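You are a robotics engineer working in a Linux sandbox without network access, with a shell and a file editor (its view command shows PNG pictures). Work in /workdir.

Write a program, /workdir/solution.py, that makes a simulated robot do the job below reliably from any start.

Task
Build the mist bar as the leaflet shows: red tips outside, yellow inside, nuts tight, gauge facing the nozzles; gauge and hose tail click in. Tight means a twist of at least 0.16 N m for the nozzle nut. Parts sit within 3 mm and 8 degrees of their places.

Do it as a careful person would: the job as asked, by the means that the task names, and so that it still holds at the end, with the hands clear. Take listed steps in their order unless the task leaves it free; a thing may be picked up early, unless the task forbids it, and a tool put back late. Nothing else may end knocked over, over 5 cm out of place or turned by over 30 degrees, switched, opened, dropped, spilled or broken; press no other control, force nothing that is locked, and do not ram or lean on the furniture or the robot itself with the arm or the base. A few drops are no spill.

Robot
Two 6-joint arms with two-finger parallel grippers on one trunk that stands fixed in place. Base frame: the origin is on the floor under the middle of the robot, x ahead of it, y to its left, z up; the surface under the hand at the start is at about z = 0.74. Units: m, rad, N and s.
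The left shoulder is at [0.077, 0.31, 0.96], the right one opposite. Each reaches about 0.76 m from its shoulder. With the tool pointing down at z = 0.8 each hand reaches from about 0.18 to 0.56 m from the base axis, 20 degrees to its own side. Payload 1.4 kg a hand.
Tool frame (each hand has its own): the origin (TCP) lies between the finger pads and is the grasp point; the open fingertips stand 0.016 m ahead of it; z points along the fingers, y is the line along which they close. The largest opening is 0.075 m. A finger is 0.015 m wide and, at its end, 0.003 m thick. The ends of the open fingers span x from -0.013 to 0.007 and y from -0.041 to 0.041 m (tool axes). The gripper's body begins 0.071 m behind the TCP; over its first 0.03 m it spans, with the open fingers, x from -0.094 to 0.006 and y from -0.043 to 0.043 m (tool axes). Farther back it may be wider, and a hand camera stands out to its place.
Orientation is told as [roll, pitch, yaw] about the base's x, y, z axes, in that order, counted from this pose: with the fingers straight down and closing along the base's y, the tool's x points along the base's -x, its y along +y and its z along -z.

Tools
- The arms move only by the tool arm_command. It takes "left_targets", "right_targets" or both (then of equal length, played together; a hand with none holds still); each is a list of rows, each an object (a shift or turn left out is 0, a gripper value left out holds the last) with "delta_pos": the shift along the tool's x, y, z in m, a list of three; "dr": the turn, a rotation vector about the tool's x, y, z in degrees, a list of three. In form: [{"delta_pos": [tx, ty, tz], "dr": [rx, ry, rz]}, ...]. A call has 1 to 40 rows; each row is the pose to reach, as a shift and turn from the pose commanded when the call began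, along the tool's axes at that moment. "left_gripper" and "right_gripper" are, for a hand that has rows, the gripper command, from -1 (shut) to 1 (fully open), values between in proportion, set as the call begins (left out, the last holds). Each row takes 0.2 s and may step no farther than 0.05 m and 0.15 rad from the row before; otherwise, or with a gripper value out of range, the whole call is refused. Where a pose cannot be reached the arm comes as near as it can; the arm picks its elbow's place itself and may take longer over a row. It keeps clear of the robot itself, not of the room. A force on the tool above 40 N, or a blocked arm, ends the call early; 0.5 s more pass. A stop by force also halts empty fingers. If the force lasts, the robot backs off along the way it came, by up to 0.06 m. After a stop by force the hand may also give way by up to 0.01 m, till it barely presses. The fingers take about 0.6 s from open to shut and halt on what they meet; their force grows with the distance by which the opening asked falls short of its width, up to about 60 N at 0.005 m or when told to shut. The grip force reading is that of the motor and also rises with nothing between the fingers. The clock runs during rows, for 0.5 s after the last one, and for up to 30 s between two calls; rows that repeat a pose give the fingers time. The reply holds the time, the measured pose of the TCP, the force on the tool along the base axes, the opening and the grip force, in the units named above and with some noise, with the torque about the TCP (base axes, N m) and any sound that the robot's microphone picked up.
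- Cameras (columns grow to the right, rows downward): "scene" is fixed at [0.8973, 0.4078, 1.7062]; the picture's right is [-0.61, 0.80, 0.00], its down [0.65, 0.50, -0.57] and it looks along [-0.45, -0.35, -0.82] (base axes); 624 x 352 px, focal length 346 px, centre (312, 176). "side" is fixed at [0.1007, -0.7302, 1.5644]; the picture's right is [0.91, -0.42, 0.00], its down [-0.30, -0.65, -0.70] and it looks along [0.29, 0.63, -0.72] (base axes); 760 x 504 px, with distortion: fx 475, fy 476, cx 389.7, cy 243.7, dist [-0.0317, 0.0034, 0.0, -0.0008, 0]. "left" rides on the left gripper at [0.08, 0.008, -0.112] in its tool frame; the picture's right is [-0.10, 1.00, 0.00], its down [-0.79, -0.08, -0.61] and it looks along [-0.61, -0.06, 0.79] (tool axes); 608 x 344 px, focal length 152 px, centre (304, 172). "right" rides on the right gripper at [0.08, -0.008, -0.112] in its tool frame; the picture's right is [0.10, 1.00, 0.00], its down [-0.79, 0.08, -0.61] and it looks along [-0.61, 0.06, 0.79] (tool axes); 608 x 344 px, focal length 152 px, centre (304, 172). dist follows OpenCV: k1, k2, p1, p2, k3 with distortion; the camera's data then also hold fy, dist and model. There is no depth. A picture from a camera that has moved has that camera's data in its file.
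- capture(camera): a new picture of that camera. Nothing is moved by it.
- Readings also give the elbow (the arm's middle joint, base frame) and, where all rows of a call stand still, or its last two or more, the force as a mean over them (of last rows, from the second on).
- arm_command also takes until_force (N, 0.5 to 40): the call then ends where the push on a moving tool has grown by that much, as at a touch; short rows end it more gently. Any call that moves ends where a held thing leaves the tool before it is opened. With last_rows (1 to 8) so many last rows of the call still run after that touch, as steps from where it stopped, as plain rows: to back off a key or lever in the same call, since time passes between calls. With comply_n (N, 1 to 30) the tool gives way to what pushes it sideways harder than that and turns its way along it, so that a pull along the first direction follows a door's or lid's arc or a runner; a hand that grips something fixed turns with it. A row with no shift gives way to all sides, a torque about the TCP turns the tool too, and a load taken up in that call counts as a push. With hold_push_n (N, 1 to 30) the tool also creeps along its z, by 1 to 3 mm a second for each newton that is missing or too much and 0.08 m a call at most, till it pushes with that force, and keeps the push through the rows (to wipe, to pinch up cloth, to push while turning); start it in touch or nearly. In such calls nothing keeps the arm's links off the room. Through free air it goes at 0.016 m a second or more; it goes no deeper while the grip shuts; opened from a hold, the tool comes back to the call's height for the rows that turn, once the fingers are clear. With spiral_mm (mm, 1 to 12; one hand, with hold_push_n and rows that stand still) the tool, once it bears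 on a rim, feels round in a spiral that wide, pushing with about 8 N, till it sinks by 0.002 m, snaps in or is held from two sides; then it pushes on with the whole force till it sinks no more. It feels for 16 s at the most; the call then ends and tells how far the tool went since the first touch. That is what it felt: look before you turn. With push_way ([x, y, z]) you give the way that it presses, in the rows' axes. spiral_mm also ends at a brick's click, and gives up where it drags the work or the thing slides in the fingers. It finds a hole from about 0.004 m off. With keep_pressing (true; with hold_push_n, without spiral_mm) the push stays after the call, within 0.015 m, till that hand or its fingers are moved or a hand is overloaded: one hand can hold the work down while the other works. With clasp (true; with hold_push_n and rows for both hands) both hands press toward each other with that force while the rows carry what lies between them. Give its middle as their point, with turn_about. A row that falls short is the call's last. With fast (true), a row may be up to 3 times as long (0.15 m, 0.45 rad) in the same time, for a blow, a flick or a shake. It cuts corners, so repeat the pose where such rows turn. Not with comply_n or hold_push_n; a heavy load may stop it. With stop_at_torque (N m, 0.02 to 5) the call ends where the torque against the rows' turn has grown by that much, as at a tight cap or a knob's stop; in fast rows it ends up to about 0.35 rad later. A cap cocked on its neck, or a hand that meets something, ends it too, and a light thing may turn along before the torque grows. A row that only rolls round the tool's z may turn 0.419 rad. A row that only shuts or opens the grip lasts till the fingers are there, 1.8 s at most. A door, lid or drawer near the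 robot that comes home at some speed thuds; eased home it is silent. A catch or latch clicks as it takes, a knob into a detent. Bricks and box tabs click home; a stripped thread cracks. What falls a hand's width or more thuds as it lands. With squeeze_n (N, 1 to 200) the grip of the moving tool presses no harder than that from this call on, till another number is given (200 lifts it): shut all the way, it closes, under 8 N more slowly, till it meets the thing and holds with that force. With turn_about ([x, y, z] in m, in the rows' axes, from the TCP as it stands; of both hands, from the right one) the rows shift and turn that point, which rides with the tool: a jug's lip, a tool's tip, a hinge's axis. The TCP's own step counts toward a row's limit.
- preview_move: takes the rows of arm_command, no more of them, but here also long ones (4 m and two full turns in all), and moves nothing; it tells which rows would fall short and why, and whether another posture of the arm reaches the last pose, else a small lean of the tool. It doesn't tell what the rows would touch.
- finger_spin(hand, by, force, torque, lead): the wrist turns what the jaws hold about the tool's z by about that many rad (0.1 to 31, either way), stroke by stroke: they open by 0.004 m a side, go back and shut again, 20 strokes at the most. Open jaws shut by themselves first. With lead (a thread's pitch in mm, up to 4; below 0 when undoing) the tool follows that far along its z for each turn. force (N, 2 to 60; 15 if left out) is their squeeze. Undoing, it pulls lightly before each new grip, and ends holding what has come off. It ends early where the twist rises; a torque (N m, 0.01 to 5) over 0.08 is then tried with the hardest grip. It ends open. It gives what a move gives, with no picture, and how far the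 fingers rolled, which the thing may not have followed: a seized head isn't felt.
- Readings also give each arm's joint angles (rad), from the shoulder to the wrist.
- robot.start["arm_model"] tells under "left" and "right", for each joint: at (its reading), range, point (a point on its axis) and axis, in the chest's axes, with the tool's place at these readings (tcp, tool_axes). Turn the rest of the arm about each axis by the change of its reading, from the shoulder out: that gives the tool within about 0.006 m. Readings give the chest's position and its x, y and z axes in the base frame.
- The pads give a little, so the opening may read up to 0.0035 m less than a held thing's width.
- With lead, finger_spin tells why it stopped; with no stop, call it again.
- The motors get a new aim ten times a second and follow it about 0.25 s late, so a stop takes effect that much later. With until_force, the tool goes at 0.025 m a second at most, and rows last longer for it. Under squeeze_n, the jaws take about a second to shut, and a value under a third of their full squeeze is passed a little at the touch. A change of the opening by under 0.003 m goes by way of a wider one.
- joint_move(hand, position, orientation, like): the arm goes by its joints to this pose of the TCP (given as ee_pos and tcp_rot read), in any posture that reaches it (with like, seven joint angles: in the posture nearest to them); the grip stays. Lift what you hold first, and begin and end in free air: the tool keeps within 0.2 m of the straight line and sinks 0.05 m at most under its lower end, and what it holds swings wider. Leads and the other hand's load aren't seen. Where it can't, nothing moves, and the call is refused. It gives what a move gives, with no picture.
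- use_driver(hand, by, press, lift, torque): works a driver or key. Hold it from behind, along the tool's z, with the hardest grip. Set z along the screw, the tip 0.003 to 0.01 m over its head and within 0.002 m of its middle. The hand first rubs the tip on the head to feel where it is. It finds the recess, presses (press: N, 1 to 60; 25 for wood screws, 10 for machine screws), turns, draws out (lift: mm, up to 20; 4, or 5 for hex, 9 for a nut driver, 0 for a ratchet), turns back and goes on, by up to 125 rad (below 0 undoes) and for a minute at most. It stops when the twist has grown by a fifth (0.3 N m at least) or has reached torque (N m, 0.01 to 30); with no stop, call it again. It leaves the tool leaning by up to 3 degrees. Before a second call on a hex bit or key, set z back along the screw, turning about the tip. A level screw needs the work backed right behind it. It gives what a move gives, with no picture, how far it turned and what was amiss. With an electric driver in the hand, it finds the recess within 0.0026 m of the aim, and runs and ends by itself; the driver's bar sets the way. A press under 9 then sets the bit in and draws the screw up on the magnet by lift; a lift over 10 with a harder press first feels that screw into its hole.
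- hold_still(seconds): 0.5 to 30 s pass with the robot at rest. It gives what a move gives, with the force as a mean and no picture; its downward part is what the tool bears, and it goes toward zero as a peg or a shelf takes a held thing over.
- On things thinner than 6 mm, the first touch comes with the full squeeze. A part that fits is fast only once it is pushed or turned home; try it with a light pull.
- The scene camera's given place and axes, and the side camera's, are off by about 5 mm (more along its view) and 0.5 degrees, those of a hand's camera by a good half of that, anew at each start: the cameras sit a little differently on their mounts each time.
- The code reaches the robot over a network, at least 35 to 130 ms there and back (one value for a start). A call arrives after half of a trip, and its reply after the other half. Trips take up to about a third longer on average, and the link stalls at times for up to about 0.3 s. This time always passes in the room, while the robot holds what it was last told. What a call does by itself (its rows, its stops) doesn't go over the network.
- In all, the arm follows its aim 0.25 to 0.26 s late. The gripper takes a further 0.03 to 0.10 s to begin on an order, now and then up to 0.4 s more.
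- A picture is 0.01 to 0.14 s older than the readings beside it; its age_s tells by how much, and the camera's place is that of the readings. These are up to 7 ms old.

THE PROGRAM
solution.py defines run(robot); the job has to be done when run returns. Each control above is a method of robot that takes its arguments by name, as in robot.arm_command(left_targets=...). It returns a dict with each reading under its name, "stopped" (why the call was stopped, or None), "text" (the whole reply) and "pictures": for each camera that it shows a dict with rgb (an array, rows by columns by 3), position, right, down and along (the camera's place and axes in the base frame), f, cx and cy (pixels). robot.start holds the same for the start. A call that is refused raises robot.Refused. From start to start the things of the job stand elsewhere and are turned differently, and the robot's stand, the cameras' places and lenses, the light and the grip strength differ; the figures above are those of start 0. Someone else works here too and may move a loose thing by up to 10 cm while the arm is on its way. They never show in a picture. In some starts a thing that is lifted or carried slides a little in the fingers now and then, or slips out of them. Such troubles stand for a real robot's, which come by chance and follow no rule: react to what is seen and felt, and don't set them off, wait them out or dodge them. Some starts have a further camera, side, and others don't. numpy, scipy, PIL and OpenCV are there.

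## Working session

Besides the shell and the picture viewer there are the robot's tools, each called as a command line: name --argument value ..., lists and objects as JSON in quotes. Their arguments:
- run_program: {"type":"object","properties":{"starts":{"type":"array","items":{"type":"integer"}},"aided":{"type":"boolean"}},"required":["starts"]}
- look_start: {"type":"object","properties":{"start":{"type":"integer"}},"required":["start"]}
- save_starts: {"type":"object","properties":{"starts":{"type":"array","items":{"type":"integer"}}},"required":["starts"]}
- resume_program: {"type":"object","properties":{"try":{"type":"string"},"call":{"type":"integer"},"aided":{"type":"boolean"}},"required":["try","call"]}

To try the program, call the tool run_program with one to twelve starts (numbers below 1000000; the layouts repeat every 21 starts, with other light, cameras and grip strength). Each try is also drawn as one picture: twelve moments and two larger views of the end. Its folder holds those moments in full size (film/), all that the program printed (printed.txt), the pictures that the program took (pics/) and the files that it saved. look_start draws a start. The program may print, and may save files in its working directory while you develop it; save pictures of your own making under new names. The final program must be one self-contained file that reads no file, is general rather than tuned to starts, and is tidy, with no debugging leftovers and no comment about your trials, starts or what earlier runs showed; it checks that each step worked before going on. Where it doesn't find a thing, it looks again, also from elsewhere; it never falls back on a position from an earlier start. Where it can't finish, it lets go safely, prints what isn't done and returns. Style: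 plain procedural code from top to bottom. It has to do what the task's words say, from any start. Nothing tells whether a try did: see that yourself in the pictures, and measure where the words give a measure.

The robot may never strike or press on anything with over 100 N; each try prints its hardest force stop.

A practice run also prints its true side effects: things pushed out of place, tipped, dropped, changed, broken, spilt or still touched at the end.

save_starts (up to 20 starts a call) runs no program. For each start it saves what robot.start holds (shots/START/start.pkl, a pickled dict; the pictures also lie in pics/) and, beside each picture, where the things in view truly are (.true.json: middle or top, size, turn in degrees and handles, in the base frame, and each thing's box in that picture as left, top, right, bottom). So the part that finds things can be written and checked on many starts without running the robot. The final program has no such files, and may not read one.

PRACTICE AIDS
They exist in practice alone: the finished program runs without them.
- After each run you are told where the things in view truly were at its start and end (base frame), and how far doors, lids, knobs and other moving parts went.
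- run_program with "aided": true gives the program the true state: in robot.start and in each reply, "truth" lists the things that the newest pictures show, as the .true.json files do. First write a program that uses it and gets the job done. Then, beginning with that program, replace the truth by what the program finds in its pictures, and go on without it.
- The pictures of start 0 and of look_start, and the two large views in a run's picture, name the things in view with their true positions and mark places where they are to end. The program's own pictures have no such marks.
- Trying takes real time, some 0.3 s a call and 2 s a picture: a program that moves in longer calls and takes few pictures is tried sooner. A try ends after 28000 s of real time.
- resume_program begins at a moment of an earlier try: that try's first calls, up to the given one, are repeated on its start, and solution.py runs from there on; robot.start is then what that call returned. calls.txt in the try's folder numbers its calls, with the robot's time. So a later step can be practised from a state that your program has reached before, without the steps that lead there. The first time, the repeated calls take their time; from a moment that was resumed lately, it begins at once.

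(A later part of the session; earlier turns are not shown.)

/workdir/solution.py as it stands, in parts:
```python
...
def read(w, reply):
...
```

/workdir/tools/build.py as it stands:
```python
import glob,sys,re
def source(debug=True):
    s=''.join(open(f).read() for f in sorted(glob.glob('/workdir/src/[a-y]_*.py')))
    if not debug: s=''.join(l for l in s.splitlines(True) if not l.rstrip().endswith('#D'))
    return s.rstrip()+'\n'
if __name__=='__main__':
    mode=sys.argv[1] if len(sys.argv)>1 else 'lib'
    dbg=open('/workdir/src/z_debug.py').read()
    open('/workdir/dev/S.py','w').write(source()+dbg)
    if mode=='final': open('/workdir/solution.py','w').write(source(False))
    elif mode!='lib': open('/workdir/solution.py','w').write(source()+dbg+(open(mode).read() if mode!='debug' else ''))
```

```bash
cd /workdir && python tools/build.py final && awk 'length>100' solution.py | wc -l && python -c "import solution" && wc -l solution.py && grep -n "DBG\|log(\|note_call\|note_view\|traceback\|versus\|Spy\|open(" solution.py; sed -n 1,140p solution.py
```

```text
0
2095 solution.py
268:    log = np.log(rgb + 8)
1237:            light = np.log(sample(view.tones, uv)[..., 0] + 8)
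1789:                worth = (8 * np.log(len(arc)) - risk - 4 * abs(tilt - .35)
"""Builds the mist bar: strainers, red and yellow tips, nuts, hose tail, gauge.

The manifold serves as the calibration target for both arms and all cameras.
Every loose part is found by its colour, measured from close by, carried (by way
of a free spot on the table if it must be turned or handed over) and felt into
its port.  Poses are 4 x 4 matrices; units are m, rad and N, shapes are in mm.
"""
import functools
import itertools
from types import SimpleNamespace as Record

import cv2
import numpy as np
from scipy.spatial.transform import Rotation


# ---------------------------------------------------------------- geometry

def norm(v):
    return np.linalg.norm(v, axis=-1)


def frame(p=(0, 0, 0), R=np.eye(3)):
    p = np.asarray(p, float)
    T = np.zeros(np.broadcast_shapes(p.shape[:-1], R.shape[:-2]) + (4, 4))
    T[..., :3, :3], T[..., :3, 3], T[..., 3, 3] = R, p, 1
    return T


def up(z):
    return frame(np.multiply.outer(z, [0, 0, 1]))


def turn(axis, angle):
    i, j = {"x": (1, 2), "y": (2, 0), "z": (0, 1)}[axis]
    T = np.zeros(np.shape(angle) + (4, 4)) + np.eye(4)
    T[..., i, i] = T[..., j, j] = np.cos(angle)
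    T[..., j, i] = np.sin(angle)
    T[..., i, j] = -T[..., j, i]
    return T


def inv(T):
    R = np.swapaxes(T[..., :3, :3], -1, -2)
    return frame(-(R @ T[..., :3, 3:])[..., 0], R)


def apply(T, points):
    return np.asarray(points) @ T[:3, :3].T + T[:3, 3]


def apply_all(poses, points):
    return points @ np.swapaxes(poses[..., :3, :3], -1, -2) + poses[..., None, :3, 3]


def shift(d):
    """Pose from a translation and a rotation vector."""
    return frame(d[..., :3], Rotation.from_rotvec(d[..., 3:]).as_matrix())


def unshift(T):
    return np.concatenate([T[..., :3, 3], Rotation.from_matrix(T[..., :3, :3]).as_rotvec()], -1)


def about(point, T):
    """The turn T, carried out about a point."""
    return frame(point) @ T @ frame(-np.asarray(point))


def lean(T):
    return np.arccos(np.clip(T[2, 2], -1, 1))


def yaw_of(T):
    return np.arctan2(T[1, 0], T[0, 0])


def spread(*sigmas):
    return np.diag(np.hstack(sigmas) ** 2)


def doubt_at(T, *sigmas):
    """Covariance of a body's pose, given along and about the axes of a frame T within it."""
    A = np.kron(np.eye(2), T[:3, :3])
    A[:3, 3:] = np.cross(T[:3, 3], T[:3, :3].T).T
    return A @ spread(*sigmas) @ A.T


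# ---------------------------------------------------------------- the arms

HANDS = ("left", "right")
BASE = {"left": np.array([.06, .3, .96]), "right": np.array([.06, -.3, .96])}
UPPER, FORE, CRANK = .264, np.hypot(.245, .06), np.arctan2(.06, .245)
FLANGE = turn("y", np.pi / 2) @ frame([.044, 0, .1664])
LOW = np.array([-2.583, -1.535, CRANK + .2, -1.535, -1.535, -2.059])
HIGH = np.array([2.583, 2.059, 3.054, 1.535, 1.535, 2.059])
STIFFNESS = np.array([80, 80, 80, 10, 10, 10.])
FRICTION = np.array([4, 14, 13, 12, 8, 6]) / 1e3    # how far a joint's reading trails its command
PLAY = np.array([5, 0, 0, 0, 0, 0]) / 1e3           # how far a link may lie below its reading
DOWN = np.diag([-1., 1, -1, 1])
PINCH = .011                                        # grasp point, ahead of the TCP


def forward(hand, q):
    return (frame(BASE[hand]) @ turn("z", q[..., 0]) @ frame([.02, 0, 0]) @ turn("y", q[..., 1])
            @ up(UPPER) @ turn("y", q[..., 2] - np.pi / 2) @ frame([.245, 0, .06])
            @ turn("y", q[..., 3]) @ frame([.074, 0, 0]) @ turn("z", -q[..., 4])
            @ turn("x", q[..., 5]) @ FLANGE)


def inverse(hand, T):
    """Joint angles for tool poses; beyond reach the elbow comes out under its limit."""
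    wrist = T @ inv(FLANGE)
    p = wrist[..., :3, 3] - BASE[hand]
    swing = np.arctan2(p[..., 1], p[..., 0])
    M = turn("z", -swing) @ wrist
    pitch = np.arctan2(-M[..., 2, 0], M[..., 0, 0])
    r = norm(p[..., :2]) - .02 - .074 * np.cos(pitch)
    z = p[..., 2] + .074 * np.sin(pitch)
    c = (r * r + z * z - UPPER ** 2 - FORE ** 2) / (2 * UPPER * FORE)
    bend = np.arccos(np.clip(c, -1, 1))
    shoulder = np.arctan2(r, z) - np.arctan2(FORE * np.sin(bend), UPPER + FORE * np.cos(bend))
    return np.stack([swing, shoulder, bend + CRANK, pitch - shoulder - bend - CRANK + np.pi / 2,
                     -np.arcsin(np.clip(M[..., 1, 0], -1, 1)),
                     np.arctan2(-M[..., 1, 2], M[..., 1, 1])], -1)


def limited(q):
    """Joint angles kept in range; an elbow that must bend more keeps the hand's direction."""
    extra = np.maximum(LOW[2] - q[..., 2:3], 0)
    return np.clip(q + extra * [0, -.489, 1, -.511, 0, 0], LOW, HIGH)


def jacobian(hand, q):
    """Motion of the tool, in its own axes, for each joint."""
    return unshift(inv(forward(hand, q)) @ forward(hand, q + 1e-6 * np.eye(6))).T * 1e6


def pinch(point, heading, tilt):
    """Tool pose with its grasp point at point, leaning by tilt toward heading."""
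```

```bash
cd /workdir && cat > tools/lint.py <<'EOF'
import ast,builtins,symtable,sys,re
src=open('/workdir/solution.py').read()
tree=ast.parse(src)
top=symtable.symtable(src,'s','exec')
glob={s.get_name() for s in top.get_symbols() if s.is_assigned() or s.is_imported() or s.is_namespace()}
used=set()
def walk(t,path):
    for s in t.get_symbols():
        n=s.get_name()
        if s.is_referenced() and (s.is_global() or t is top):
            used.add(n)
            if n not in glob and not hasattr(builtins,n): print('UNDEFINED',path,n)
    for c in t.get_children(): walk(c,path+[c.get_name()])
walk(top,[])
print('unused globals',sorted(glob-used))
for f in tree.body:
    if isinstance(f,ast.FunctionDef):
        st={n.id for n in ast.walk(f) if isinstance(n,ast.Name) and isinstance(n.ctx,ast.Store)}|{a.arg for a in f.args.args}
        ld={n.id for n in ast.walk(f) if isinstance(n,ast.Name) and isinstance(n.ctx,ast.Load)}
        if st-ld-{'_'}: print('unused',f.name,st-ld-{'_'})
EOF
python tools/lint.py
```

```text
unused globals ['run']
```

run_program --starts '[210,211,212,213,214,215,216,217,218,219]' --aided false

```text
start 210: the program ran to its end; ended at 1883 s after 906 calls; force stops 0; side effects: none; picture: runs/042_start210/film.png
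truly, at the start (base frame, m): mist bar manifold middle [0.515, -0.003, 0.775], turned -89.0 degrees; nozzle strainer middle [0.389, 0.36, 0.763], turned 25.0 degrees; red spray tip middle [0.577, 0.3, 0.757], turned 30.0 degrees; nozzle strainer middle [0.445, 0.447, 0.755], turned -31.0 degrees; yellow spray tip middle [0.685, 0.311, 0.749], turned 150.0 degrees; nozzle strainer middle [0.644, 0.028, 0.755], turned 170.0 degrees; yellow spray tip middle [0.383, 0.085, 0.749], turned -127.0 degrees; nozzle strainer middle [0.647, -0.08, 0.755], turned 105.0 degrees; red spray tip middle [0.351, 0.352, 0.749], turned -7.0 degrees; nozzle nut middle [0.443, -0.507, 0.751], turned -22.0 degrees; nozzle nut middle [0.364, -0.11, 0.751], turned -134.0 degrees; nozzle nut middle [0.454, -0.357, 0.759], turned -179.0 degrees; nozzle nut middle [0.517, -0.158, 0.756], turned -148.0 degrees; pressure gauge middle [0.631, 0.211, 0.787], turned -133.0 degrees; hose tail middle [0.344, -0.245, 0.768], turned 63.0 degrees; white fittings board middle [0.507, -0.295, 0.749], turned -90.0 degrees
truly, at the end (base frame, m): mist bar manifold middle [0.515, -0.003, 0.775], turned -89.0 degrees; nozzle strainer middle [0.494, 0.026, 0.804], turned -11.0 degrees; red spray tip middle [0.496, -0.089, 0.824], turned 38.0 degrees; nozzle strainer middle [0.493, 0.084, 0.804], turned -75.0 degrees; yellow spray tip middle [0.494, 0.026, 0.824], turned 120.0 degrees; nozzle strainer middle [0.495, -0.032, 0.804], turned -166.0 degrees; yellow spray tip middle [0.495, -0.032, 0.824], turned -117.0 degrees; nozzle strainer middle [0.496, -0.09, 0.804], turned 114.0 degrees; red spray tip middle [0.493, 0.084, 0.824], turned -43.0 degrees; nozzle nut middle [0.496, -0.09, 0.814], turned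 39.0 degrees; nozzle nut middle [0.493, 0.084, 0.814], turned -89.0 degrees; nozzle nut middle [0.495, -0.032, 0.814], turned -148.0 degrees; nozzle nut middle [0.494, 0.026, 0.814], turned 84.0 degrees; pressure gauge middle [0.561, 0.056, 0.826], turned -90.0 degrees; hose tail middle [0.564, -0.06, 0.814], turned 63.0 degrees; white fittings board middle [0.507, -0.295, 0.749], turned -90.0 degrees

start 211: the program ran to its end; ended at 4607 s after 2065 calls; force stops 0; side effects: none; picture: runs/042_start211/film.png
truly, at the start (base frame, m): mist bar manifold middle [0.534, 0.052, 0.775], turned -93.0 degrees; nozzle strainer middle [0.395, 0.543, 0.755], turned -61.0 degrees; red spray tip middle [0.445, 0.417, 0.757], turned -7.0 degrees; nozzle strainer middle [0.578, 0.26, 0.763], turned 131.0 degrees; yellow spray tip middle [0.402, 0.451, 0.757], turned 14.0 degrees; nozzle strainer middle [0.523, 0.243, 0.763], turned -77.0 degrees; yellow spray tip middle [0.389, 0.34, 0.757], turned -7.0 degrees; nozzle strainer middle [0.492, 0.433, 0.763], turned -41.0 degrees; red spray tip middle [0.727, 0.132, 0.749], turned 2.0 degrees; nozzle nut middle [0.454, -0.225, 0.759], turned -9.0 degrees; nozzle nut middle [0.383, -0.211, 0.751], turned 9.0 degrees; nozzle nut middle [0.703, -0.246, 0.759], turned 134.0 degrees; nozzle nut middle [0.441, -0.428, 0.751], turned 46.0 degrees; pressure gauge middle [0.654, 0.421, 0.787], turned -16.0 degrees; hose tail middle [0.404, -0.112, 0.768], turned -42.0 degrees; white parts board middle [0.522, 0.358, 0.75], turned -93.0 degrees
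truly, at the end (base frame, m): mist bar manifold middle [0.532, 0.054, 0.775], turned -92.0 degrees; red spray tip middle [0.516, 0.142, 0.824], turned -87.0 degrees; yellow spray tip middle [0.513, 0.083, 0.824], turned -34.0 degrees; yellow spray tip middle [0.511, 0.027, 0.824], turned -73.0 degrees; red spray tip middle [0.508, -0.032, 0.824], turned -23.0 degrees; nozzle nut middle [0.513, 0.084, 0.814], turned -14.0 degrees; nozzle nut middle [0.515, 0.142, 0.814], turned -36.0 degrees; nozzle nut middle [0.51, 0.026, 0.814], turned 141.0 degrees; nozzle nut middle [0.508, -0.032, 0.814], turned 66.0 degrees; pressure gauge middle [0.548, 0.088, 0.777], turned -90.0 degrees; hose tail middle [0.577, -0.006, 0.814], turned -37.0 degrees; white parts board middle [0.522, 0.358, 0.75], turned -93.0 degrees
Not done: put in gauge

start 212: the program ran to its end; ended at 2028 s after 995 calls; force stops 0; side effects: none; picture: runs/042_start212/film.png
truly, at the start (base frame, m): mist bar manifold middle [0.521, -0.004, 0.775], turned -87.0 degrees; nozzle strainer middle [0.486, 0.501, 0.755], turned 70.0 degrees; red spray tip middle [0.361, 0.078, 0.749], turned 45.0 degrees; nozzle strainer middle [0.443, 0.374, 0.763], turned -23.0 degrees; yellow spray tip middle [0.486, 0.274, 0.757], turned -136.0 degrees; nozzle strainer middle [0.535, 0.176, 0.763], turned 97.0 degrees; yellow spray tip middle [0.35, 0.002, 0.749], turned 39.0 degrees; nozzle strainer middle [0.342, 0.227, 0.747], turned -87.0 degrees; red spray tip middle [0.388, 0.158, 0.757], turned 3.0 degrees; nozzle nut middle [0.498, -0.368, 0.759], turned 119.0 degrees; nozzle nut middle [0.35, -0.08, 0.751], turned -146.0 degrees; nozzle nut middle [0.547, -0.168, 0.759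], turned -31.0 degrees; nozzle nut middle [0.644, -0.189, 0.759], turned -129.0 degrees; pressure gauge middle [0.565, 0.401, 0.787], turned 103.0 degrees; hose tail middle [0.629, -0.249, 0.776], turned 22.0 degrees; white parts board middle [0.489, 0.283, 0.75], turned -84.0 degrees
truly, at the end (base frame, m): mist bar manifold middle [0.52, -0.004, 0.775], turned -87.0 degrees; nozzle strainer middle [0.494, 0.082, 0.804], turned 7.0 degrees; red spray tip middle [0.504, -0.091, 0.824], turned 41.0 degrees; yellow spray tip middle [0.497, 0.024, 0.824], turned -170.0 degrees; yellow spray tip middle [0.501, -0.034, 0.824], turned 59.0 degrees; nozzle strainer middle [0.501, -0.034, 0.804], turned 87.0 degrees; red spray tip middle [0.494, 0.082, 0.824], turned 7.0 degrees; nozzle nut middle [0.504, -0.092, 0.814], turned 139.0 degrees; nozzle nut middle [0.494, 0.082, 0.814], turned -113.0 degrees; nozzle nut middle [0.497, 0.024, 0.814], turned -66.0 degrees; nozzle nut middle [0.5, -0.034, 0.814], turned -132.0 degrees; pressure gauge middle [0.563, 0.057, 0.826], turned -87.0 degrees; hose tail middle [0.57, -0.059, 0.814], turned 26.0 degrees; white parts board middle [0.489, 0.283, 0.75], turned -84.0 degrees; white fittings board middle [0.518, -0.295, 0.749], turned -88.0 degrees

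start 213: the program ran to its end; ended at 1889 s after 923 calls; force stops 0; side effects: none; picture: runs/042_start213/film.png
truly, at the start (base frame, m): mist bar manifold middle [0.518, 0.088, 0.775], turned -90.0 degrees; nozzle strainer middle [0.621, 0.11, 0.755], turned -16.0 degrees; red spray tip middle [0.38, 0.053, 0.749], turned 19.0 degrees; nozzle strainer middle [0.437, 0.27, 0.763], turned 160.0 degrees; yellow spray tip middle [0.356, 0.287, 0.747], turned -88.0 degrees; nozzle strainer middle [0.622, 0.053, 0.755], turned 54.0 degrees; yellow spray tip middle [0.504, 0.309, 0.757], turned 169.0 degrees; nozzle strainer middle [0.338, 0.267, 0.755], turned -109.0 degrees; red spray tip middle [0.604, 0.399, 0.757], turned -27.0 degrees; nozzle nut middle [0.513, -0.143, 0.759], turned 18.0 degrees; nozzle nut middle [0.555, -0.276, 0.759], turned -103.0 degrees; nozzle nut middle [0.404, -0.343, 0.751], turned -174.0 degrees; nozzle nut middle [0.362, -0.257, 0.751], turned -92.0 degrees; pressure gauge middle [0.632, 0.293, 0.787], turned -38.0 degrees; hose tail middle [0.477, -0.405, 0.768], turned -151.0 degrees; white fittings board middle [0.532, -0.187, 0.749], turned -92.0 degrees
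truly, at the end (base frame, m): mist bar manifold middle [0.516, 0.088, 0.775], turned -90.0 degrees; nozzle strainer middle [0.495, 0.06, 0.803], turned -25.0 degrees; red spray tip middle [0.495, 0.002, 0.824], turned 26.0 degrees; nozzle strainer middle [0.495, 0.175, 0.804], turned 152.0 degrees; yellow spray tip middle [0.495, 0.06, 0.824], turned 162.0 degrees; nozzle strainer middle [0.495, 0.002, 0.804], turned 16.0 degrees; yellow spray tip middle [0.495, 0.118, 0.824], turned 142.0 degrees; nozzle strainer middle [0.495, 0.117, 0.804], turned -133.0 degrees; red spray tip middle [0.495, 0.175, 0.824], turned -71.0 degrees; nozzle nut middle [0.495, 0.175, 0.814], turned 41.0 degrees; nozzle nut middle [0.495, 0.059, 0.814], turned -136.0 degrees; nozzle nut middle [0.495, 0.001, 0.814], turned -135.0 degrees; nozzle nut middle [0.495, 0.117, 0.814], turned -8.0 degrees; pressure gauge middle [0.563, 0.146, 0.826], turned -91.0 degrees; hose tail middle [0.563, 0.03, 0.814], turned -98.0 degrees; white parts board middle [0.507, 0.385, 0.75], turned -90.0 degrees

start 214: the program ran to its end; ended at 2215 s after 1090 calls; force stops 0; side effects: none; picture: runs/042_start214/film.png
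truly, at the start (base frame, m): mist bar manifold middle [0.593, -0.021, 0.775], turned -95.0 degrees; nozzle strainer middle [0.679, 0.257, 0.763], turned -94.0 degrees; red spray tip middle [0.397, 0.269, 0.749], turned 147.0 degrees; nozzle strainer middle [0.402, 0.368, 0.755], turned 119.0 degrees; yellow spray tip middle [0.41, 0.028, 0.749], turned 149.0 degrees; nozzle strainer middle [0.392, -0.119, 0.755], turned 91.0 degrees; yellow spray tip middle [0.37, 0.21, 0.749], turned -159.0 degrees; nozzle strainer middle [0.591, 0.169, 0.763], turned -19.0 degrees; red spray tip middle [0.651, 0.352, 0.757], turned -128.0 degrees; nozzle nut middle [0.462, -0.098, 0.751], turned 111.0 degrees; nozzle nut middle [0.49, -0.389, 0.759], turned 76.0 degrees; nozzle nut middle [0.441, -0.49, 0.751], turned -116.0 degrees; nozzle nut middle [0.575, -0.354, 0.759], turned -37.0 degrees; pressure gauge middle [0.474, -0.046, 0.779], turned 7.0 degrees; hose tail middle [0.674, -0.274, 0.776], turned 114.0 degrees; white fittings board middle [0.557, -0.295, 0.749], turned -90.0 degrees
truly, at the end (base frame, m): mist bar manifold middle [0.593, -0.022, 0.775], turned -95.0 degrees; nozzle strainer middle [0.574, 0.009, 0.804], turned -114.0 degrees; red spray tip middle [0.565, -0.106, 0.824], turned 82.0 degrees; nozzle strainer middle [0.579, 0.066, 0.804], turned 75.0 degrees; yellow spray tip middle [0.57, -0.048, 0.824], turned 158.0 degrees; yellow spray tip middle [0.575, 0.009, 0.824], turned -179.0 degrees; nozzle strainer middle [0.57, -0.048, 0.804], turned -31.0 degrees; red spray tip middle [0.579, 0.066, 0.824], turned -163.0 degrees; nozzle nut middle [0.579, 0.067, 0.814], turned 76.0 degrees; nozzle nut middle [0.569, -0.049, 0.814], turned 41.0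 degrees; nozzle nut middle [0.565, -0.107, 0.814], turned -67.0 degrees; nozzle nut middle [0.574, 0.009, 0.814], turned -21.0 degrees; pressure gauge middle [0.644, 0.032, 0.826], turned -95.0 degrees; hose tail middle [0.635, -0.083, 0.814], turned 140.0 degrees; white fittings board middle [0.557, -0.295, 0.749], turned -90.0 degrees; white parts board middle [0.573, 0.276, 0.75], turned -93.0 degrees

start 215: the program ran to its end; ended at 2063 s after 963 calls; force stops 0; side effects: none; picture: runs/042_start215/film.png
truly, at the start (base frame, m): mist bar manifold middle [0.582, 0.082, 0.775], turned -94.0 degrees; nozzle strainer middle [0.488, 0.464, 0.763], turned -176.0 degrees; red spray tip middle [0.379, 0.434, 0.757], turned 102.0 degrees; nozzle strainer middle [0.448, 0.184, 0.755], turned 79.0 degrees; yellow spray tip middle [0.514, 0.361, 0.757], turned 95.0 degrees; nozzle strainer middle [0.443, 0.22, 0.755], turned -177.0 degrees; yellow spray tip middle [0.544, 0.445, 0.757], turned -144.0 degrees; nozzle strainer middle [0.621, 0.277, 0.763], turned -147.0 degrees; red spray tip middle [0.406, 0.574, 0.749], turned -13.0 degrees; nozzle nut middle [0.578, -0.108, 0.759], turned -23.0 degrees; nozzle nut middle [0.482, -0.298, 0.759], turned -79.0 degrees; nozzle nut middle [0.425, 0.134, 0.751], turned 33.0 degrees; nozzle nut middle [0.539, -0.329, 0.759], turned -175.0 degrees; pressure gauge middle [0.381, 0.2, 0.779], turned -144.0 degrees; hose tail middle [0.318, -0.134, 0.752], turned -84.0 degrees; white parts board middle [0.507, 0.385, 0.75], turned -90.0 degrees
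truly, at the end (base frame, m): mist bar manifold middle [0.581, 0.082, 0.775], turned -93.0 degrees; nozzle strainer middle [0.566, 0.169, 0.804], turned 151.0 degrees; red spray tip middle [0.555, -0.004, 0.824], turned 52.0 degrees; nozzle strainer middle [0.556, -0.004, 0.804], turned -5.0 degrees; yellow spray tip middle [0.559, 0.054, 0.824], turned 62.0 degrees; nozzle strainer middle [0.558, 0.054, 0.804], turned -128.0 degrees; yellow spray tip middle [0.562, 0.111, 0.824], turned 175.0 degrees; nozzle strainer middle [0.563, 0.111, 0.804], turned -159.0 degrees; red spray tip middle [0.566, 0.169, 0.824], turned -70.0 degrees; nozzle nut middle [0.562, 0.112, 0.814], turned -1.0 degrees; nozzle nut middle [0.559, 0.054, 0.814], turned -30.0 degrees; nozzle nut middle [0.566, 0.17, 0.814], turned 52.0 degrees; nozzle nut middle [0.555, -0.004, 0.814], turned -142.0 degrees; pressure gauge middle [0.632, 0.137, 0.826], turned -94.0 degrees; hose tail middle [0.625, 0.021, 0.814], turned 113.0 degrees; white parts board middle [0.507, 0.385, 0.75], turned -90.0 degrees

start 216: the program ran to its end; ended at 1865 s after 873 calls; force stops 0; side effects: none; picture: runs/042_start216/film.png
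truly, at the start (base frame, m): mist bar manifold middle [0.518, -0.011, 0.775], turned -88.0 degrees; nozzle strainer middle [0.55, 0.323, 0.763], turned 134.0 degrees; red spray tip middle [0.598, 0.249, 0.757], turned -72.0 degrees; nozzle strainer middle [0.5, 0.279, 0.763], turned -93.0 degrees; yellow spray tip middle [0.498, 0.503, 0.749], turned 12.0 degrees; nozzle strainer middle [0.529, 0.141, 0.755], turned 29.0 degrees; yellow spray tip middle [0.687, -0.039, 0.749], turned 3.0 degrees; nozzle strainer middle [0.336, -0.093, 0.755], turned -70.0 degrees; red spray tip middle [0.379, 0.094, 0.749], turned 166.0 degrees; nozzle nut middle [0.493, -0.263, 0.759], turned -51.0 degrees; nozzle nut middle [0.407, -0.042, 0.751], turned 63.0 degrees; nozzle nut middle [0.547, -0.223, 0.759], turned -21.0 degrees; nozzle nut middle [0.584, -0.299, 0.759], turned -145.0 degrees; pressure gauge middle [0.632, 0.344, 0.787], turned -67.0 degrees; hose tail middle [0.396, -0.182, 0.776], turned 5.0 degrees; white fittings board middle [0.522, -0.284, 0.749], turned -91.0 degrees
truly, at the end (base frame, m): mist bar manifold middle [0.518, -0.012, 0.775], turned -88.0 degrees; nozzle strainer middle [0.494, 0.074, 0.804], turned 107.0 degrees; red spray tip middle [0.494, 0.074, 0.824], turned -100.0 degrees; nozzle strainer middle [0.497, 0.016, 0.804], turned -130.0 degrees; yellow spray tip middle [0.496, 0.016, 0.824], turned -42.0 degrees; nozzle strainer middle [0.499, -0.042, 0.804], turned 25.0 degrees; yellow spray tip middle [0.499, -0.042, 0.824], turned -5.0 degrees; nozzle strainer middle [0.5, -0.099, 0.804], turned -83.0 degrees; red spray tip middle [0.5, -0.1, 0.824], turned 161.0 degrees; nozzle nut middle [0.498, -0.042, 0.814], turned -41.0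 degrees; nozzle nut middle [0.494, 0.074, 0.814], turned 65.0 degrees; nozzle nut middle [0.496, 0.016, 0.814], turned 25.0 degrees; nozzle nut middle [0.5, -0.1, 0.814], turned -120.0 degrees; pressure gauge middle [0.563, 0.048, 0.826], turned -88.0 degrees; hose tail middle [0.567, -0.068, 0.814], turned 8.0 degrees; white parts board middle [0.513, 0.29, 0.75], turned -90.0 degrees

start 217: the program ran to its end; ended at 1933 s after 972 calls; force stops 0; side effects: none; picture: runs/042_start217/film.png
truly, at the start (base frame, m): mist bar manifold middle [0.505, -0.068, 0.775], turned -128.0 degrees; nozzle strainer middle [0.362, 0.207, 0.755], turned -119.0 degrees; red spray tip middle [0.549, 0.201, 0.757], turned -120.0 degrees; nozzle strainer middle [0.409, 0.313, 0.763], turned 47.0 degrees; yellow spray tip middle [0.588, 0.286, 0.757], turned -122.0 degrees; nozzle strainer middle [0.337, 0.293, 0.755], turned 179.0 degrees; yellow spray tip middle [0.348, 0.16, 0.749], turned 32.0 degrees; nozzle strainer middle [0.46, 0.245, 0.763], turned 177.0 degrees; red spray tip middle [0.354, 0.257, 0.749], turned 24.0 degrees; nozzle nut middle [0.589, -0.434, 0.759], turned 43.0 degrees; nozzle nut middle [0.453, -0.416, 0.759], turned -17.0 degrees; nozzle nut middle [0.329, -0.106, 0.751], turned 148.0 degrees; nozzle nut middle [0.519, -0.465, 0.759], turned -115.0 degrees; pressure gauge middle [0.696, 0.218, 0.779], turned -155.0 degrees; hose tail middle [0.35, -0.501, 0.768], turned 17.0 degrees; white fittings board middle [0.507, -0.345, 0.749], turned -90.0 degrees
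truly, at the end (base frame, m): mist bar manifold middle [0.503, -0.068, 0.775], turned -128.0 degrees; nozzle strainer middle [0.433, -0.124, 0.804], turned -150.0 degrees; red spray tip middle [0.433, -0.124, 0.824], turned -173.0 degrees; nozzle strainer middle [0.539, 0.014, 0.804], turned 7.0 degrees; yellow spray tip middle [0.504, -0.032, 0.824], turned -160.0 degrees; nozzle strainer middle [0.504, -0.032, 0.804], turned 171.0 degrees; yellow spray tip middle [0.469, -0.078, 0.824], turned 9.0 degrees; nozzle strainer middle [0.469, -0.078, 0.804], turned 147.0 degrees; red spray tip middle [0.54, 0.014, 0.824], turned 0.0 degrees; nozzle nut middle [0.468, -0.078, 0.814], turned 89.0 degrees; nozzle nut middle [0.504, -0.032, 0.814], turned 25.0 degrees; nozzle nut middle [0.539, 0.014, 0.814], turned -169.0 degrees; nozzle nut middle [0.433, -0.124, 0.814], turned -136.0 degrees; pressure gauge middle [0.575, -0.051, 0.826], turned -128.0 degrees; hose tail middle [0.504, -0.142, 0.814], turned 69.0 degrees; white fittings board middle [0.507, -0.345, 0.749], turned -90.0 degrees

start 218: the program ran to its end; ended at 2287 s after 1119 calls; force stops 0; side effects: none; picture: runs/042_start218/film.png
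truly, at the start (base frame, m): mist bar manifold middle [0.495, 0.048, 0.775], turned -138.0 degrees; nozzle strainer middle [0.787, 0.466, 0.755], turned -109.0 degrees; red spray tip middle [0.773, 0.237, 0.757], turned 114.0 degrees; nozzle strainer middle [0.511, 0.227, 0.755], turned -99.0 degrees; yellow spray tip middle [0.748, 0.132, 0.757], turned -118.0 degrees; nozzle strainer middle [0.761, 0.403, 0.763], turned 78.0 degrees; yellow spray tip middle [0.581, 0.183, 0.749], turned 71.0 degrees; nozzle strainer middle [0.546, -0.068, 0.755], turned 106.0 degrees; red spray tip middle [0.723, 0.372, 0.757], turned -50.0 degrees; nozzle nut middle [0.503, -0.112, 0.751], turned 170.0 degrees; nozzle nut middle [0.229, -0.16, 0.759], turned 54.0 degrees; nozzle nut middle [0.348, 0.138, 0.751], turned 22.0 degrees; nozzle nut middle [0.364, -0.087, 0.759], turned 47.0 degrees; pressure gauge middle [0.795, 0.178, 0.787], turned 120.0 degrees; hose tail middle [0.451, 0.168, 0.768], turned -90.0 degrees; white fittings board middle [0.286, -0.165, 0.749], turned -133.0 degrees
truly, at the end (base frame, m): mist bar manifold middle [0.495, 0.048, 0.775], turned -138.0 degrees; nozzle strainer middle [0.545, 0.122, 0.804], turned -4.0 degrees; red spray tip middle [0.9, 0.182, 0.748], turned -127.0 degrees; nozzle strainer middle [0.459, 0.045, 0.804], turned -125.0 degrees; yellow spray tip middle [0.748, 0.132, 0.757], turned -118.0 degrees; nozzle strainer middle [0.502, 0.083, 0.804], turned 30.0 degrees; yellow spray tip middle [0.581, 0.183, 0.749], turned 71.0 degrees; nozzle strainer middle [0.416, 0.005, 0.804], turned 110.0 degrees; red spray tip middle [0.544, 0.122, 0.824], turned -70.0 degrees; nozzle nut middle [0.503, -0.112, 0.751], turned 170.0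 degrees; nozzle nut middle [0.229, -0.16, 0.759], turned 54.0 degrees; nozzle nut middle [0.348, 0.138, 0.751], turned 22.0 degrees; nozzle nut middle [0.364, -0.087, 0.759], turned 47.0 degrees; pressure gauge middle [0.276, -0.041, 0.787], turned 91.0 degrees; hose tail middle [0.451, 0.168, 0.768], turned -90.0 degrees; white fittings board middle [0.286, -0.165, 0.749], turned -133.0 degrees
Not done: put in red tip
Not done: put in yellow tip
Not done: put in yellow tip
Not done: put in nut
Not done: put in nut
Not done: put in nut
Not done: put in nut
Not done: put in hose tail
Not done: put in gauge

start 219: the program ran to its end; ended at 2756 s after 1236 calls; force stops 0; side effects: none; picture: runs/042_start219/film.png
truly, at the start (base frame, m): mist bar manifold middle [0.395, -0.21, 0.775], turned 87.0 degrees; nozzle strainer middle [0.291, 0.258, 0.755], turned -126.0 degrees; red spray tip middle [0.552, 0.063, 0.749], turned -75.0 degrees; nozzle strainer middle [0.461, 0.218, 0.747], turned 1.0 degrees; yellow spray tip middle [0.568, -0.094, 0.749], turned 146.0 degrees; nozzle strainer middle [0.504, 0.031, 0.763], turned 57.0 degrees; yellow spray tip middle [0.54, -0.184, 0.749], turned -87.0 degrees; nozzle strainer middle [0.283, -0.152, 0.755], turned 46.0 degrees; red spray tip middle [0.444, 0.163, 0.757], turned 148.0 degrees; nozzle nut middle [0.504, -0.27, 0.751], turned 25.0 degrees; nozzle nut middle [0.268, -0.243, 0.751], turned -160.0 degrees; nozzle nut middle [0.387, -0.393, 0.759], turned 164.0 degrees; nozzle nut middle [0.3, -0.628, 0.759], turned -39.0 degrees; pressure gauge middle [0.388, 0.28, 0.779], turned -76.0 degrees; hose tail middle [0.411, -0.587, 0.776], turned -174.0 degrees; white fittings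 board middle [0.399, -0.522, 0.749], turned -72.0 degrees
truly, at the end (base frame, m): mist bar manifold middle [0.395, -0.211, 0.775], turned 87.0 degrees; red spray tip middle [0.411, -0.299, 0.824], turned -116.0 degrees; yellow spray tip middle [0.417, -0.183, 0.824], turned 121.0 degrees; yellow spray tip middle [0.414, -0.24, 0.824], turned -87.0 degrees; red spray tip middle [0.42, -0.125, 0.824], turned 123.0 degrees; nozzle nut middle [0.418, -0.183, 0.814], turned 49.0 degrees; nozzle nut middle [0.421, -0.125, 0.814], turned -171.0 degrees; nozzle nut middle [0.415, -0.241, 0.814], turned 115.0 degrees; nozzle nut middle [0.411, -0.299, 0.814], turned -111.0 degrees; pressure gauge middle [0.345, -0.266, 0.826], turned 87.0 degrees; hose tail middle [0.351, -0.15, 0.814], turned -110.0 degrees; white fittings board middle [0.399, -0.522, 0.749], turned -72.0 degrees
```

```bash
cd /workdir && ls runs/042_start211 runs/042_start218 && ls runs/042_start211/pics | wc -l && cat tools/calls.py tools/fv.py tools/full.py && tail -3 runs/042_start211/calls.txt | cut -c1-400
```

```text
runs/042_start211:
calls.txt
film
film.png
pics
printed.txt
solution.py

runs/042_start218:
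calls.txt
film
film.png
pics
printed.txt
solution.py
1332
from lib import *
D=load(sys.argv[1]);t0,t1=map(float,sys.argv[2:4])
for c in D['calls']:
    if t0<=c['clock']<=t1: print('%.1f'%c['clock'],c['hand'][0],c['q'].round(3),((c['aim']-c['q'])*1e3).round(0),c['F'],(apply(forward(c['hand'],c['q']),[0,0,PINCH])*1e3).round(1),c['gap'])
# fv.py RUN:index ... : crops round the pinch point, by view index or t<clock>
from lib import *
R=int(os.environ.get('R',42));size=int(os.environ.get('SIZE',300));ims=[];cache={}
for a in sys.argv[1:]:
    run,i=a.split(':');run=run.replace('/','_start');D=cache.setdefault(run,cache.get(run) or load(run));V=D['views']
    i=int(np.argmin([abs(v['clock']-float(i[1:])) for v in V])) if i[0]=='t' else int(i)
    d=V[i];v=thaw(d);T=tool_pose(v.x,v.camera,v.q);u=pixels(v,apply(inv(v.pose)@T,[0,0,PINCH])).astype(int)
    box=(max(0,u[0]-R),max(0,u[1]-R),min(608,u[0]+R),min(344,u[1]+R))
    ims.append(draw(v,MANIFOLD[:1],size,dots=False,text='%s %d %d'%(run[-3:],i,d['clock']),box=box))
if os.path.exists('v/a.png'): os.remove('v/a.png')
mont(ims,'v/a.png',int(os.environ.get('COLS',4)))
# full.py RUN/START:t ... : whole views by clock
from lib import *
ims=[];cache={}
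for a in sys.argv[1:]:
    run,t=a.split(':');run=run.replace('/','_start');D=cache.setdefault(run,cache.get(run) or load(run))
    v=min(D['views'],key=lambda v:abs(v['clock']-float(t)))
    im=np.ascontiguousarray(cv2.resize(cv2.imread(v['file']),(608,344))[...,::-1]);cv2.putText(im,a,(3,335),0,.5,(0,255,255),1);ims.append(im)
if len(ims)%2: ims.append(ims[0]*0)
cv2.imwrite('/workdir/v/a.png',np.vstack([np.hstack(ims[i:i+2]) for i in range(0,len(ims),2)]))
2063 4589.5 s capture
2064 4604.2 s arm_command
2065 4607.0 s arm_command
```

View /workdir/runs/042_start211/film.png

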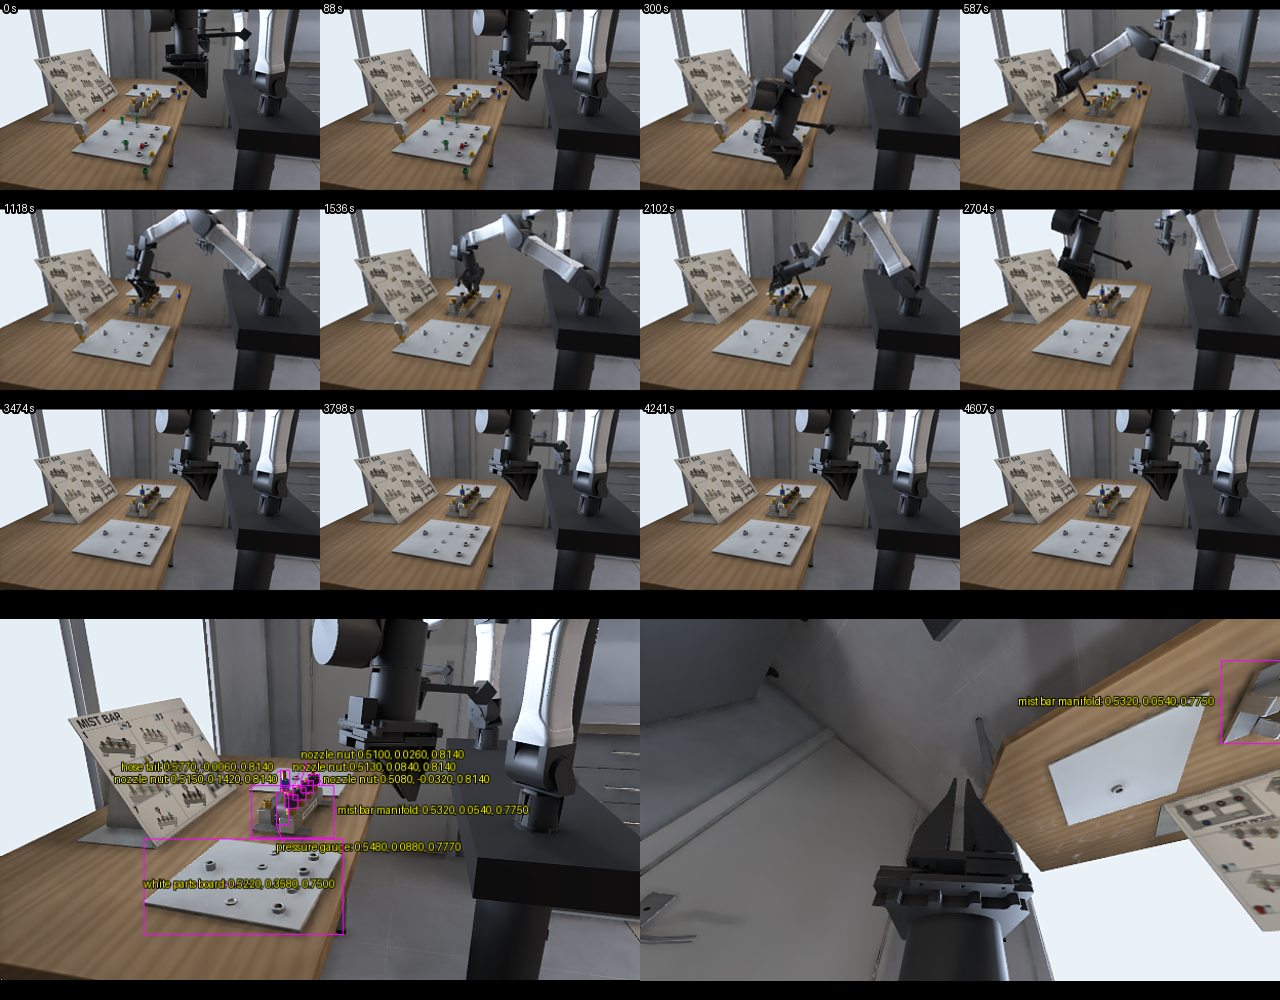

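View /workdir/runs/042_start218/film.png

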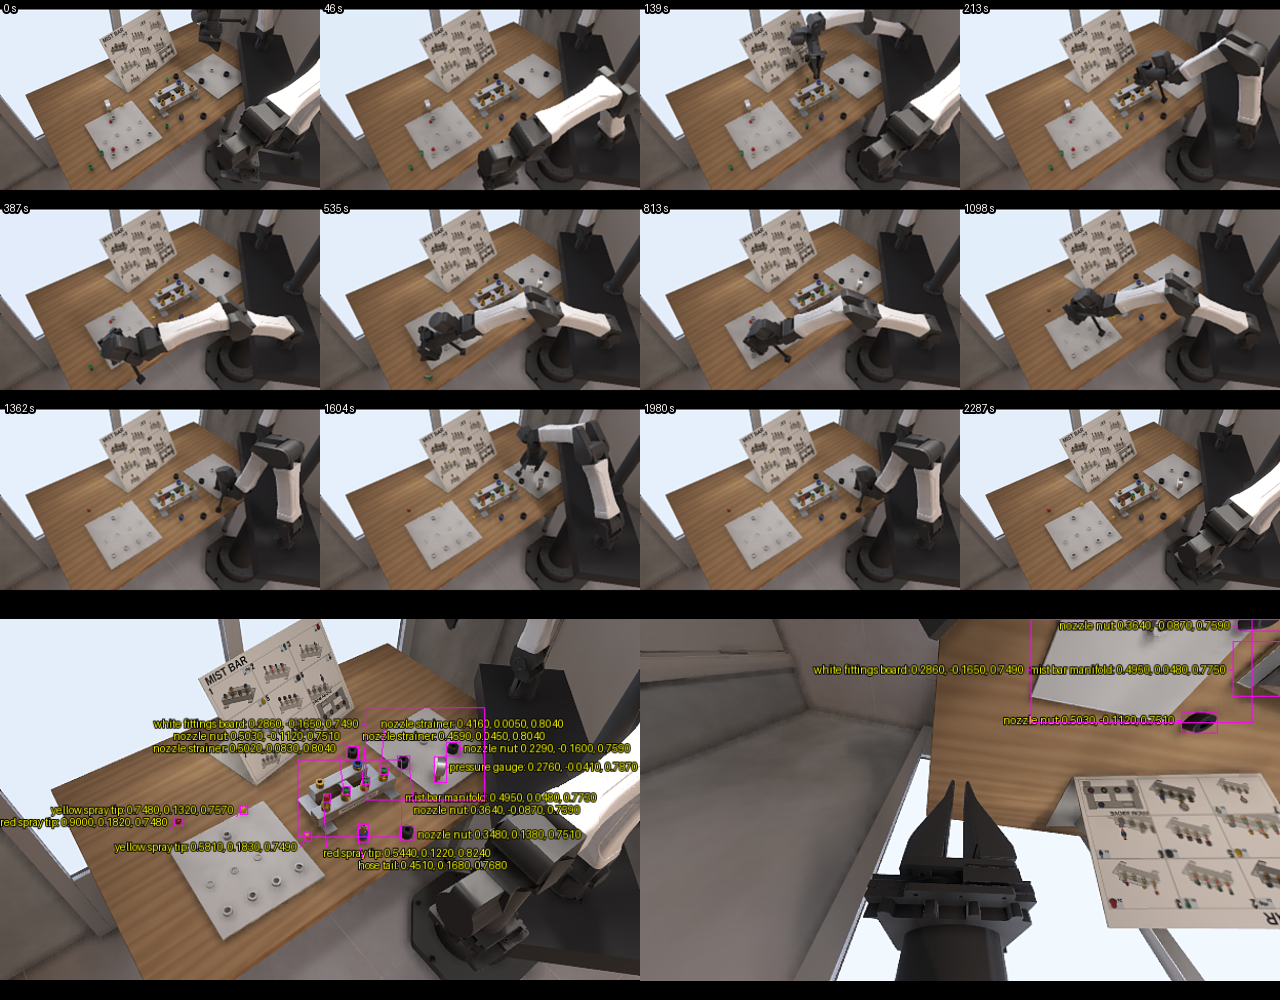

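```bash
cd /workdir && ls runs/042_start211/pics | sed -n '1,6p;600,606p'; cat runs/042_start211/pics/$(ls runs/042_start211/pics | sed -n 601p) | head -c 900; echo; awk '$2>1600 && $2<2500' runs/042_start211/calls.txt | grep -v arm_command | awk '{printf "%s:%s:%s ", $1,$2,substr($4,1,3)}'; echo; ls runs/042_start211/film; grep -v "arm_command\|capture" runs/042_start218/calls.txt
```

```text
000_left.json
000_left.png
000_right.json
000_right.png
000_scene.json
000_scene.png
1681_right.png
1683_right.json
1683_right.png
1685_right.json
1685_right.png
1687_right.json
1687_right.png
{"position": [0.2318, -0.3537, 1.0659], "right": [0.0269, 0.9991, -0.0343], "down": [0.7012, 0.0057, 0.7129], "along": [0.7124, -0.0432, -0.7004], "f": 152.1, "cx": 304.0, "cy": 172.0, "age_s": 0.038}
793:1600.2:cap 801:1611.1:cap 803:1617.8:cap 808:1637.8:cap 809:1638.9:hol 810:1639.0:cap 811:1640.1:hol 812:1640.2:cap 813:1641.4:hol 814:1641.4:cap 815:1642.5:hol 816:1642.6:cap 817:1643.8:hol 839:1712.2:cap 840:1713.3:hol 841:1713.4:cap 842:1714.5:hol 843:1714.6:cap 844:1715.8:hol 845:1715.9:cap 846:1717.0:hol 847:1717.1:cap 848:1718.3:hol 884:1798.9:cap 885:1800.0:hol 886:1800.1:cap 887:1801.2:hol 888:1801.3:cap 889:1802.5:hol 890:1802.5:cap 891:1803.7:hol 892:1803.8:cap 893:1804.9:hol 901:1820.7:cap 908:1830.3:cap 910:1836.7:cap 912:1843.0:cap 914:1850.1:cap 916:1855.5:cap 918:1859.1:cap 924:1864.5:cap 933:1872.8:cap 938:1880.0:cap 939:1880.9:joi 941:1887.1:cap 952:1898.3:cap 959:1907.2:cap 961:1913.1:cap 965:1935.5:cap 967:1944.3:cap 970:1956.3:cap 972:1959.1:cap 981:1967.2:cap 983:1969.2:cap 992:1977.4:cap 997:1985.3:cap 999:1993.6:cap 1011:2005.8:cap 1013:2007.3:cap 1025:2019.4:cap 1027:2020.9:cap 1039:2033.2:cap 1042:2038.4:cap 1053:2050.0:cap 1055:2051.4:cap 1067:2063.8:cap 1069:2065.3:cap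 1080:2076.7:cap 1082:2078.2:cap 1094:2090.4:cap 1097:2095.5:cap 1099:2099.2:cap 1107:2107.3:cap 1120:2124.8:cap 1121:2125.9:joi 1123:2130.6:cap 1125:2136.9:cap 1127:2141.1:cap 1129:2144.3:cap 1131:2149.5:cap 1133:2155.7:cap 1136:2171.0:cap 1138:2175.6:cap 1140:2180.1:cap 1142:2184.7:cap 1144:2188.8:cap 1146:2192.9:cap 1148:2197.1:cap 1150:2201.4:cap 1153:2211.0:cap 1155:2215.8:cap 1157:2220.3:cap 1159:2224.8:cap 1161:2229.0:cap 1163:2233.1:cap 1165:2237.2:cap 1167:2241.6:cap 1169:2246.0:cap 1170:2246.1:cap 1172:2266.5:cap 1174:2272.2:cap 1176:2280.0:cap 1178:2286.6:cap 1180:2295.4:cap 1182:2298.8:cap 1191:2307.1:cap 1200:2315.4:cap 1209:2323.6:cap 1215:2340.4:cap 1217:2347.1:cap 1219:2352.4:cap 1221:2366.0:cap 1223:2370.5:cap 1225:2375.1:cap 1227:2379.6:cap 1229:2383.8:cap 1231:2387.9:cap 1233:2392.1:cap 1235:2396.4:cap 1238:2404.6:cap 1240:2409.4:cap 1242:2413.9:cap 1244:2418.5:cap 1246:2422.7:cap 1248:2426.8:cap 1250:2431.0:cap 1252:2435.3:cap 1254:2439.8:cap 1255:2440.0:cap 1257:2468.2:cap 1260:2478.1:cap 1262:2484.1:cap 1264:2493.7:cap 1266:2498.4:cap 
00_0s.png
01_88s.png
02_300s.png
03_587s.png
04_1118s.png
05_1536s.png
06_2102s.png
07_2704s.png
08_3474s.png
09_3798s.png
10_4241s.png
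11_4607s.png
1 0.9 s joint_move
3 5.9 s joint_move
424 884.4 s joint_move
```

```bash
cd /workdir && cat > tools/pp.py <<'EOF'
# pp.py RUN/START c0 c1 | list : montage of the program's pictures by call number
import sys,glob,os,cv2,numpy as np
run='runs/'+sys.argv[1].replace('/','_start')
fs={int(os.path.basename(f).split('_')[0]):f for f in glob.glob(run+'/pics/*.png')}
t={int(l.split()[0]):l.split()[1] for l in open(run+'/calls.txt') if l.split()[0].isdigit()}
ns=[]
for a in sys.argv[2:]:
    if '-' in a: lo,hi=map(int,a.split('-')); ns+=[n for n in sorted(fs) if lo<=n<=hi]
    else: ns.append(min(fs,key=lambda n:abs(n-int(a))))
crop=os.environ.get('CROP');cols=int(os.environ.get('COLS',4));W=int(os.environ.get('W',320));ims=[]
for n in ns:
    im=cv2.imread(fs[n])
    if crop:
        x0,y0,x1,y1=map(int,crop.split(','));im=im[y0:y1,x0:x1];H=W*(y1-y0)//(x1-x0)
    else: H=W*344//608
    im=cv2.resize(im,(W,H),interpolation=cv2.INTER_CUBIC)
    cv2.putText(im,'%d %s %s'%(n,t.get(n,''),os.path.basename(fs[n]).split('_')[1][0]),(3,H-6),0,.45,(0,255,255),1);ims.append(im)
while len(ims)%cols: ims.append(ims[0]*0)
cv2.imwrite('v/a.png',np.vstack([np.hstack(ims[i:i+cols]) for i in range(0,len(ims),cols)]))
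EOF
CROP=204,60,404,260 COLS=6 W=230 python tools/pp.py 042/211 901-1125
```

```text
(no output)
```

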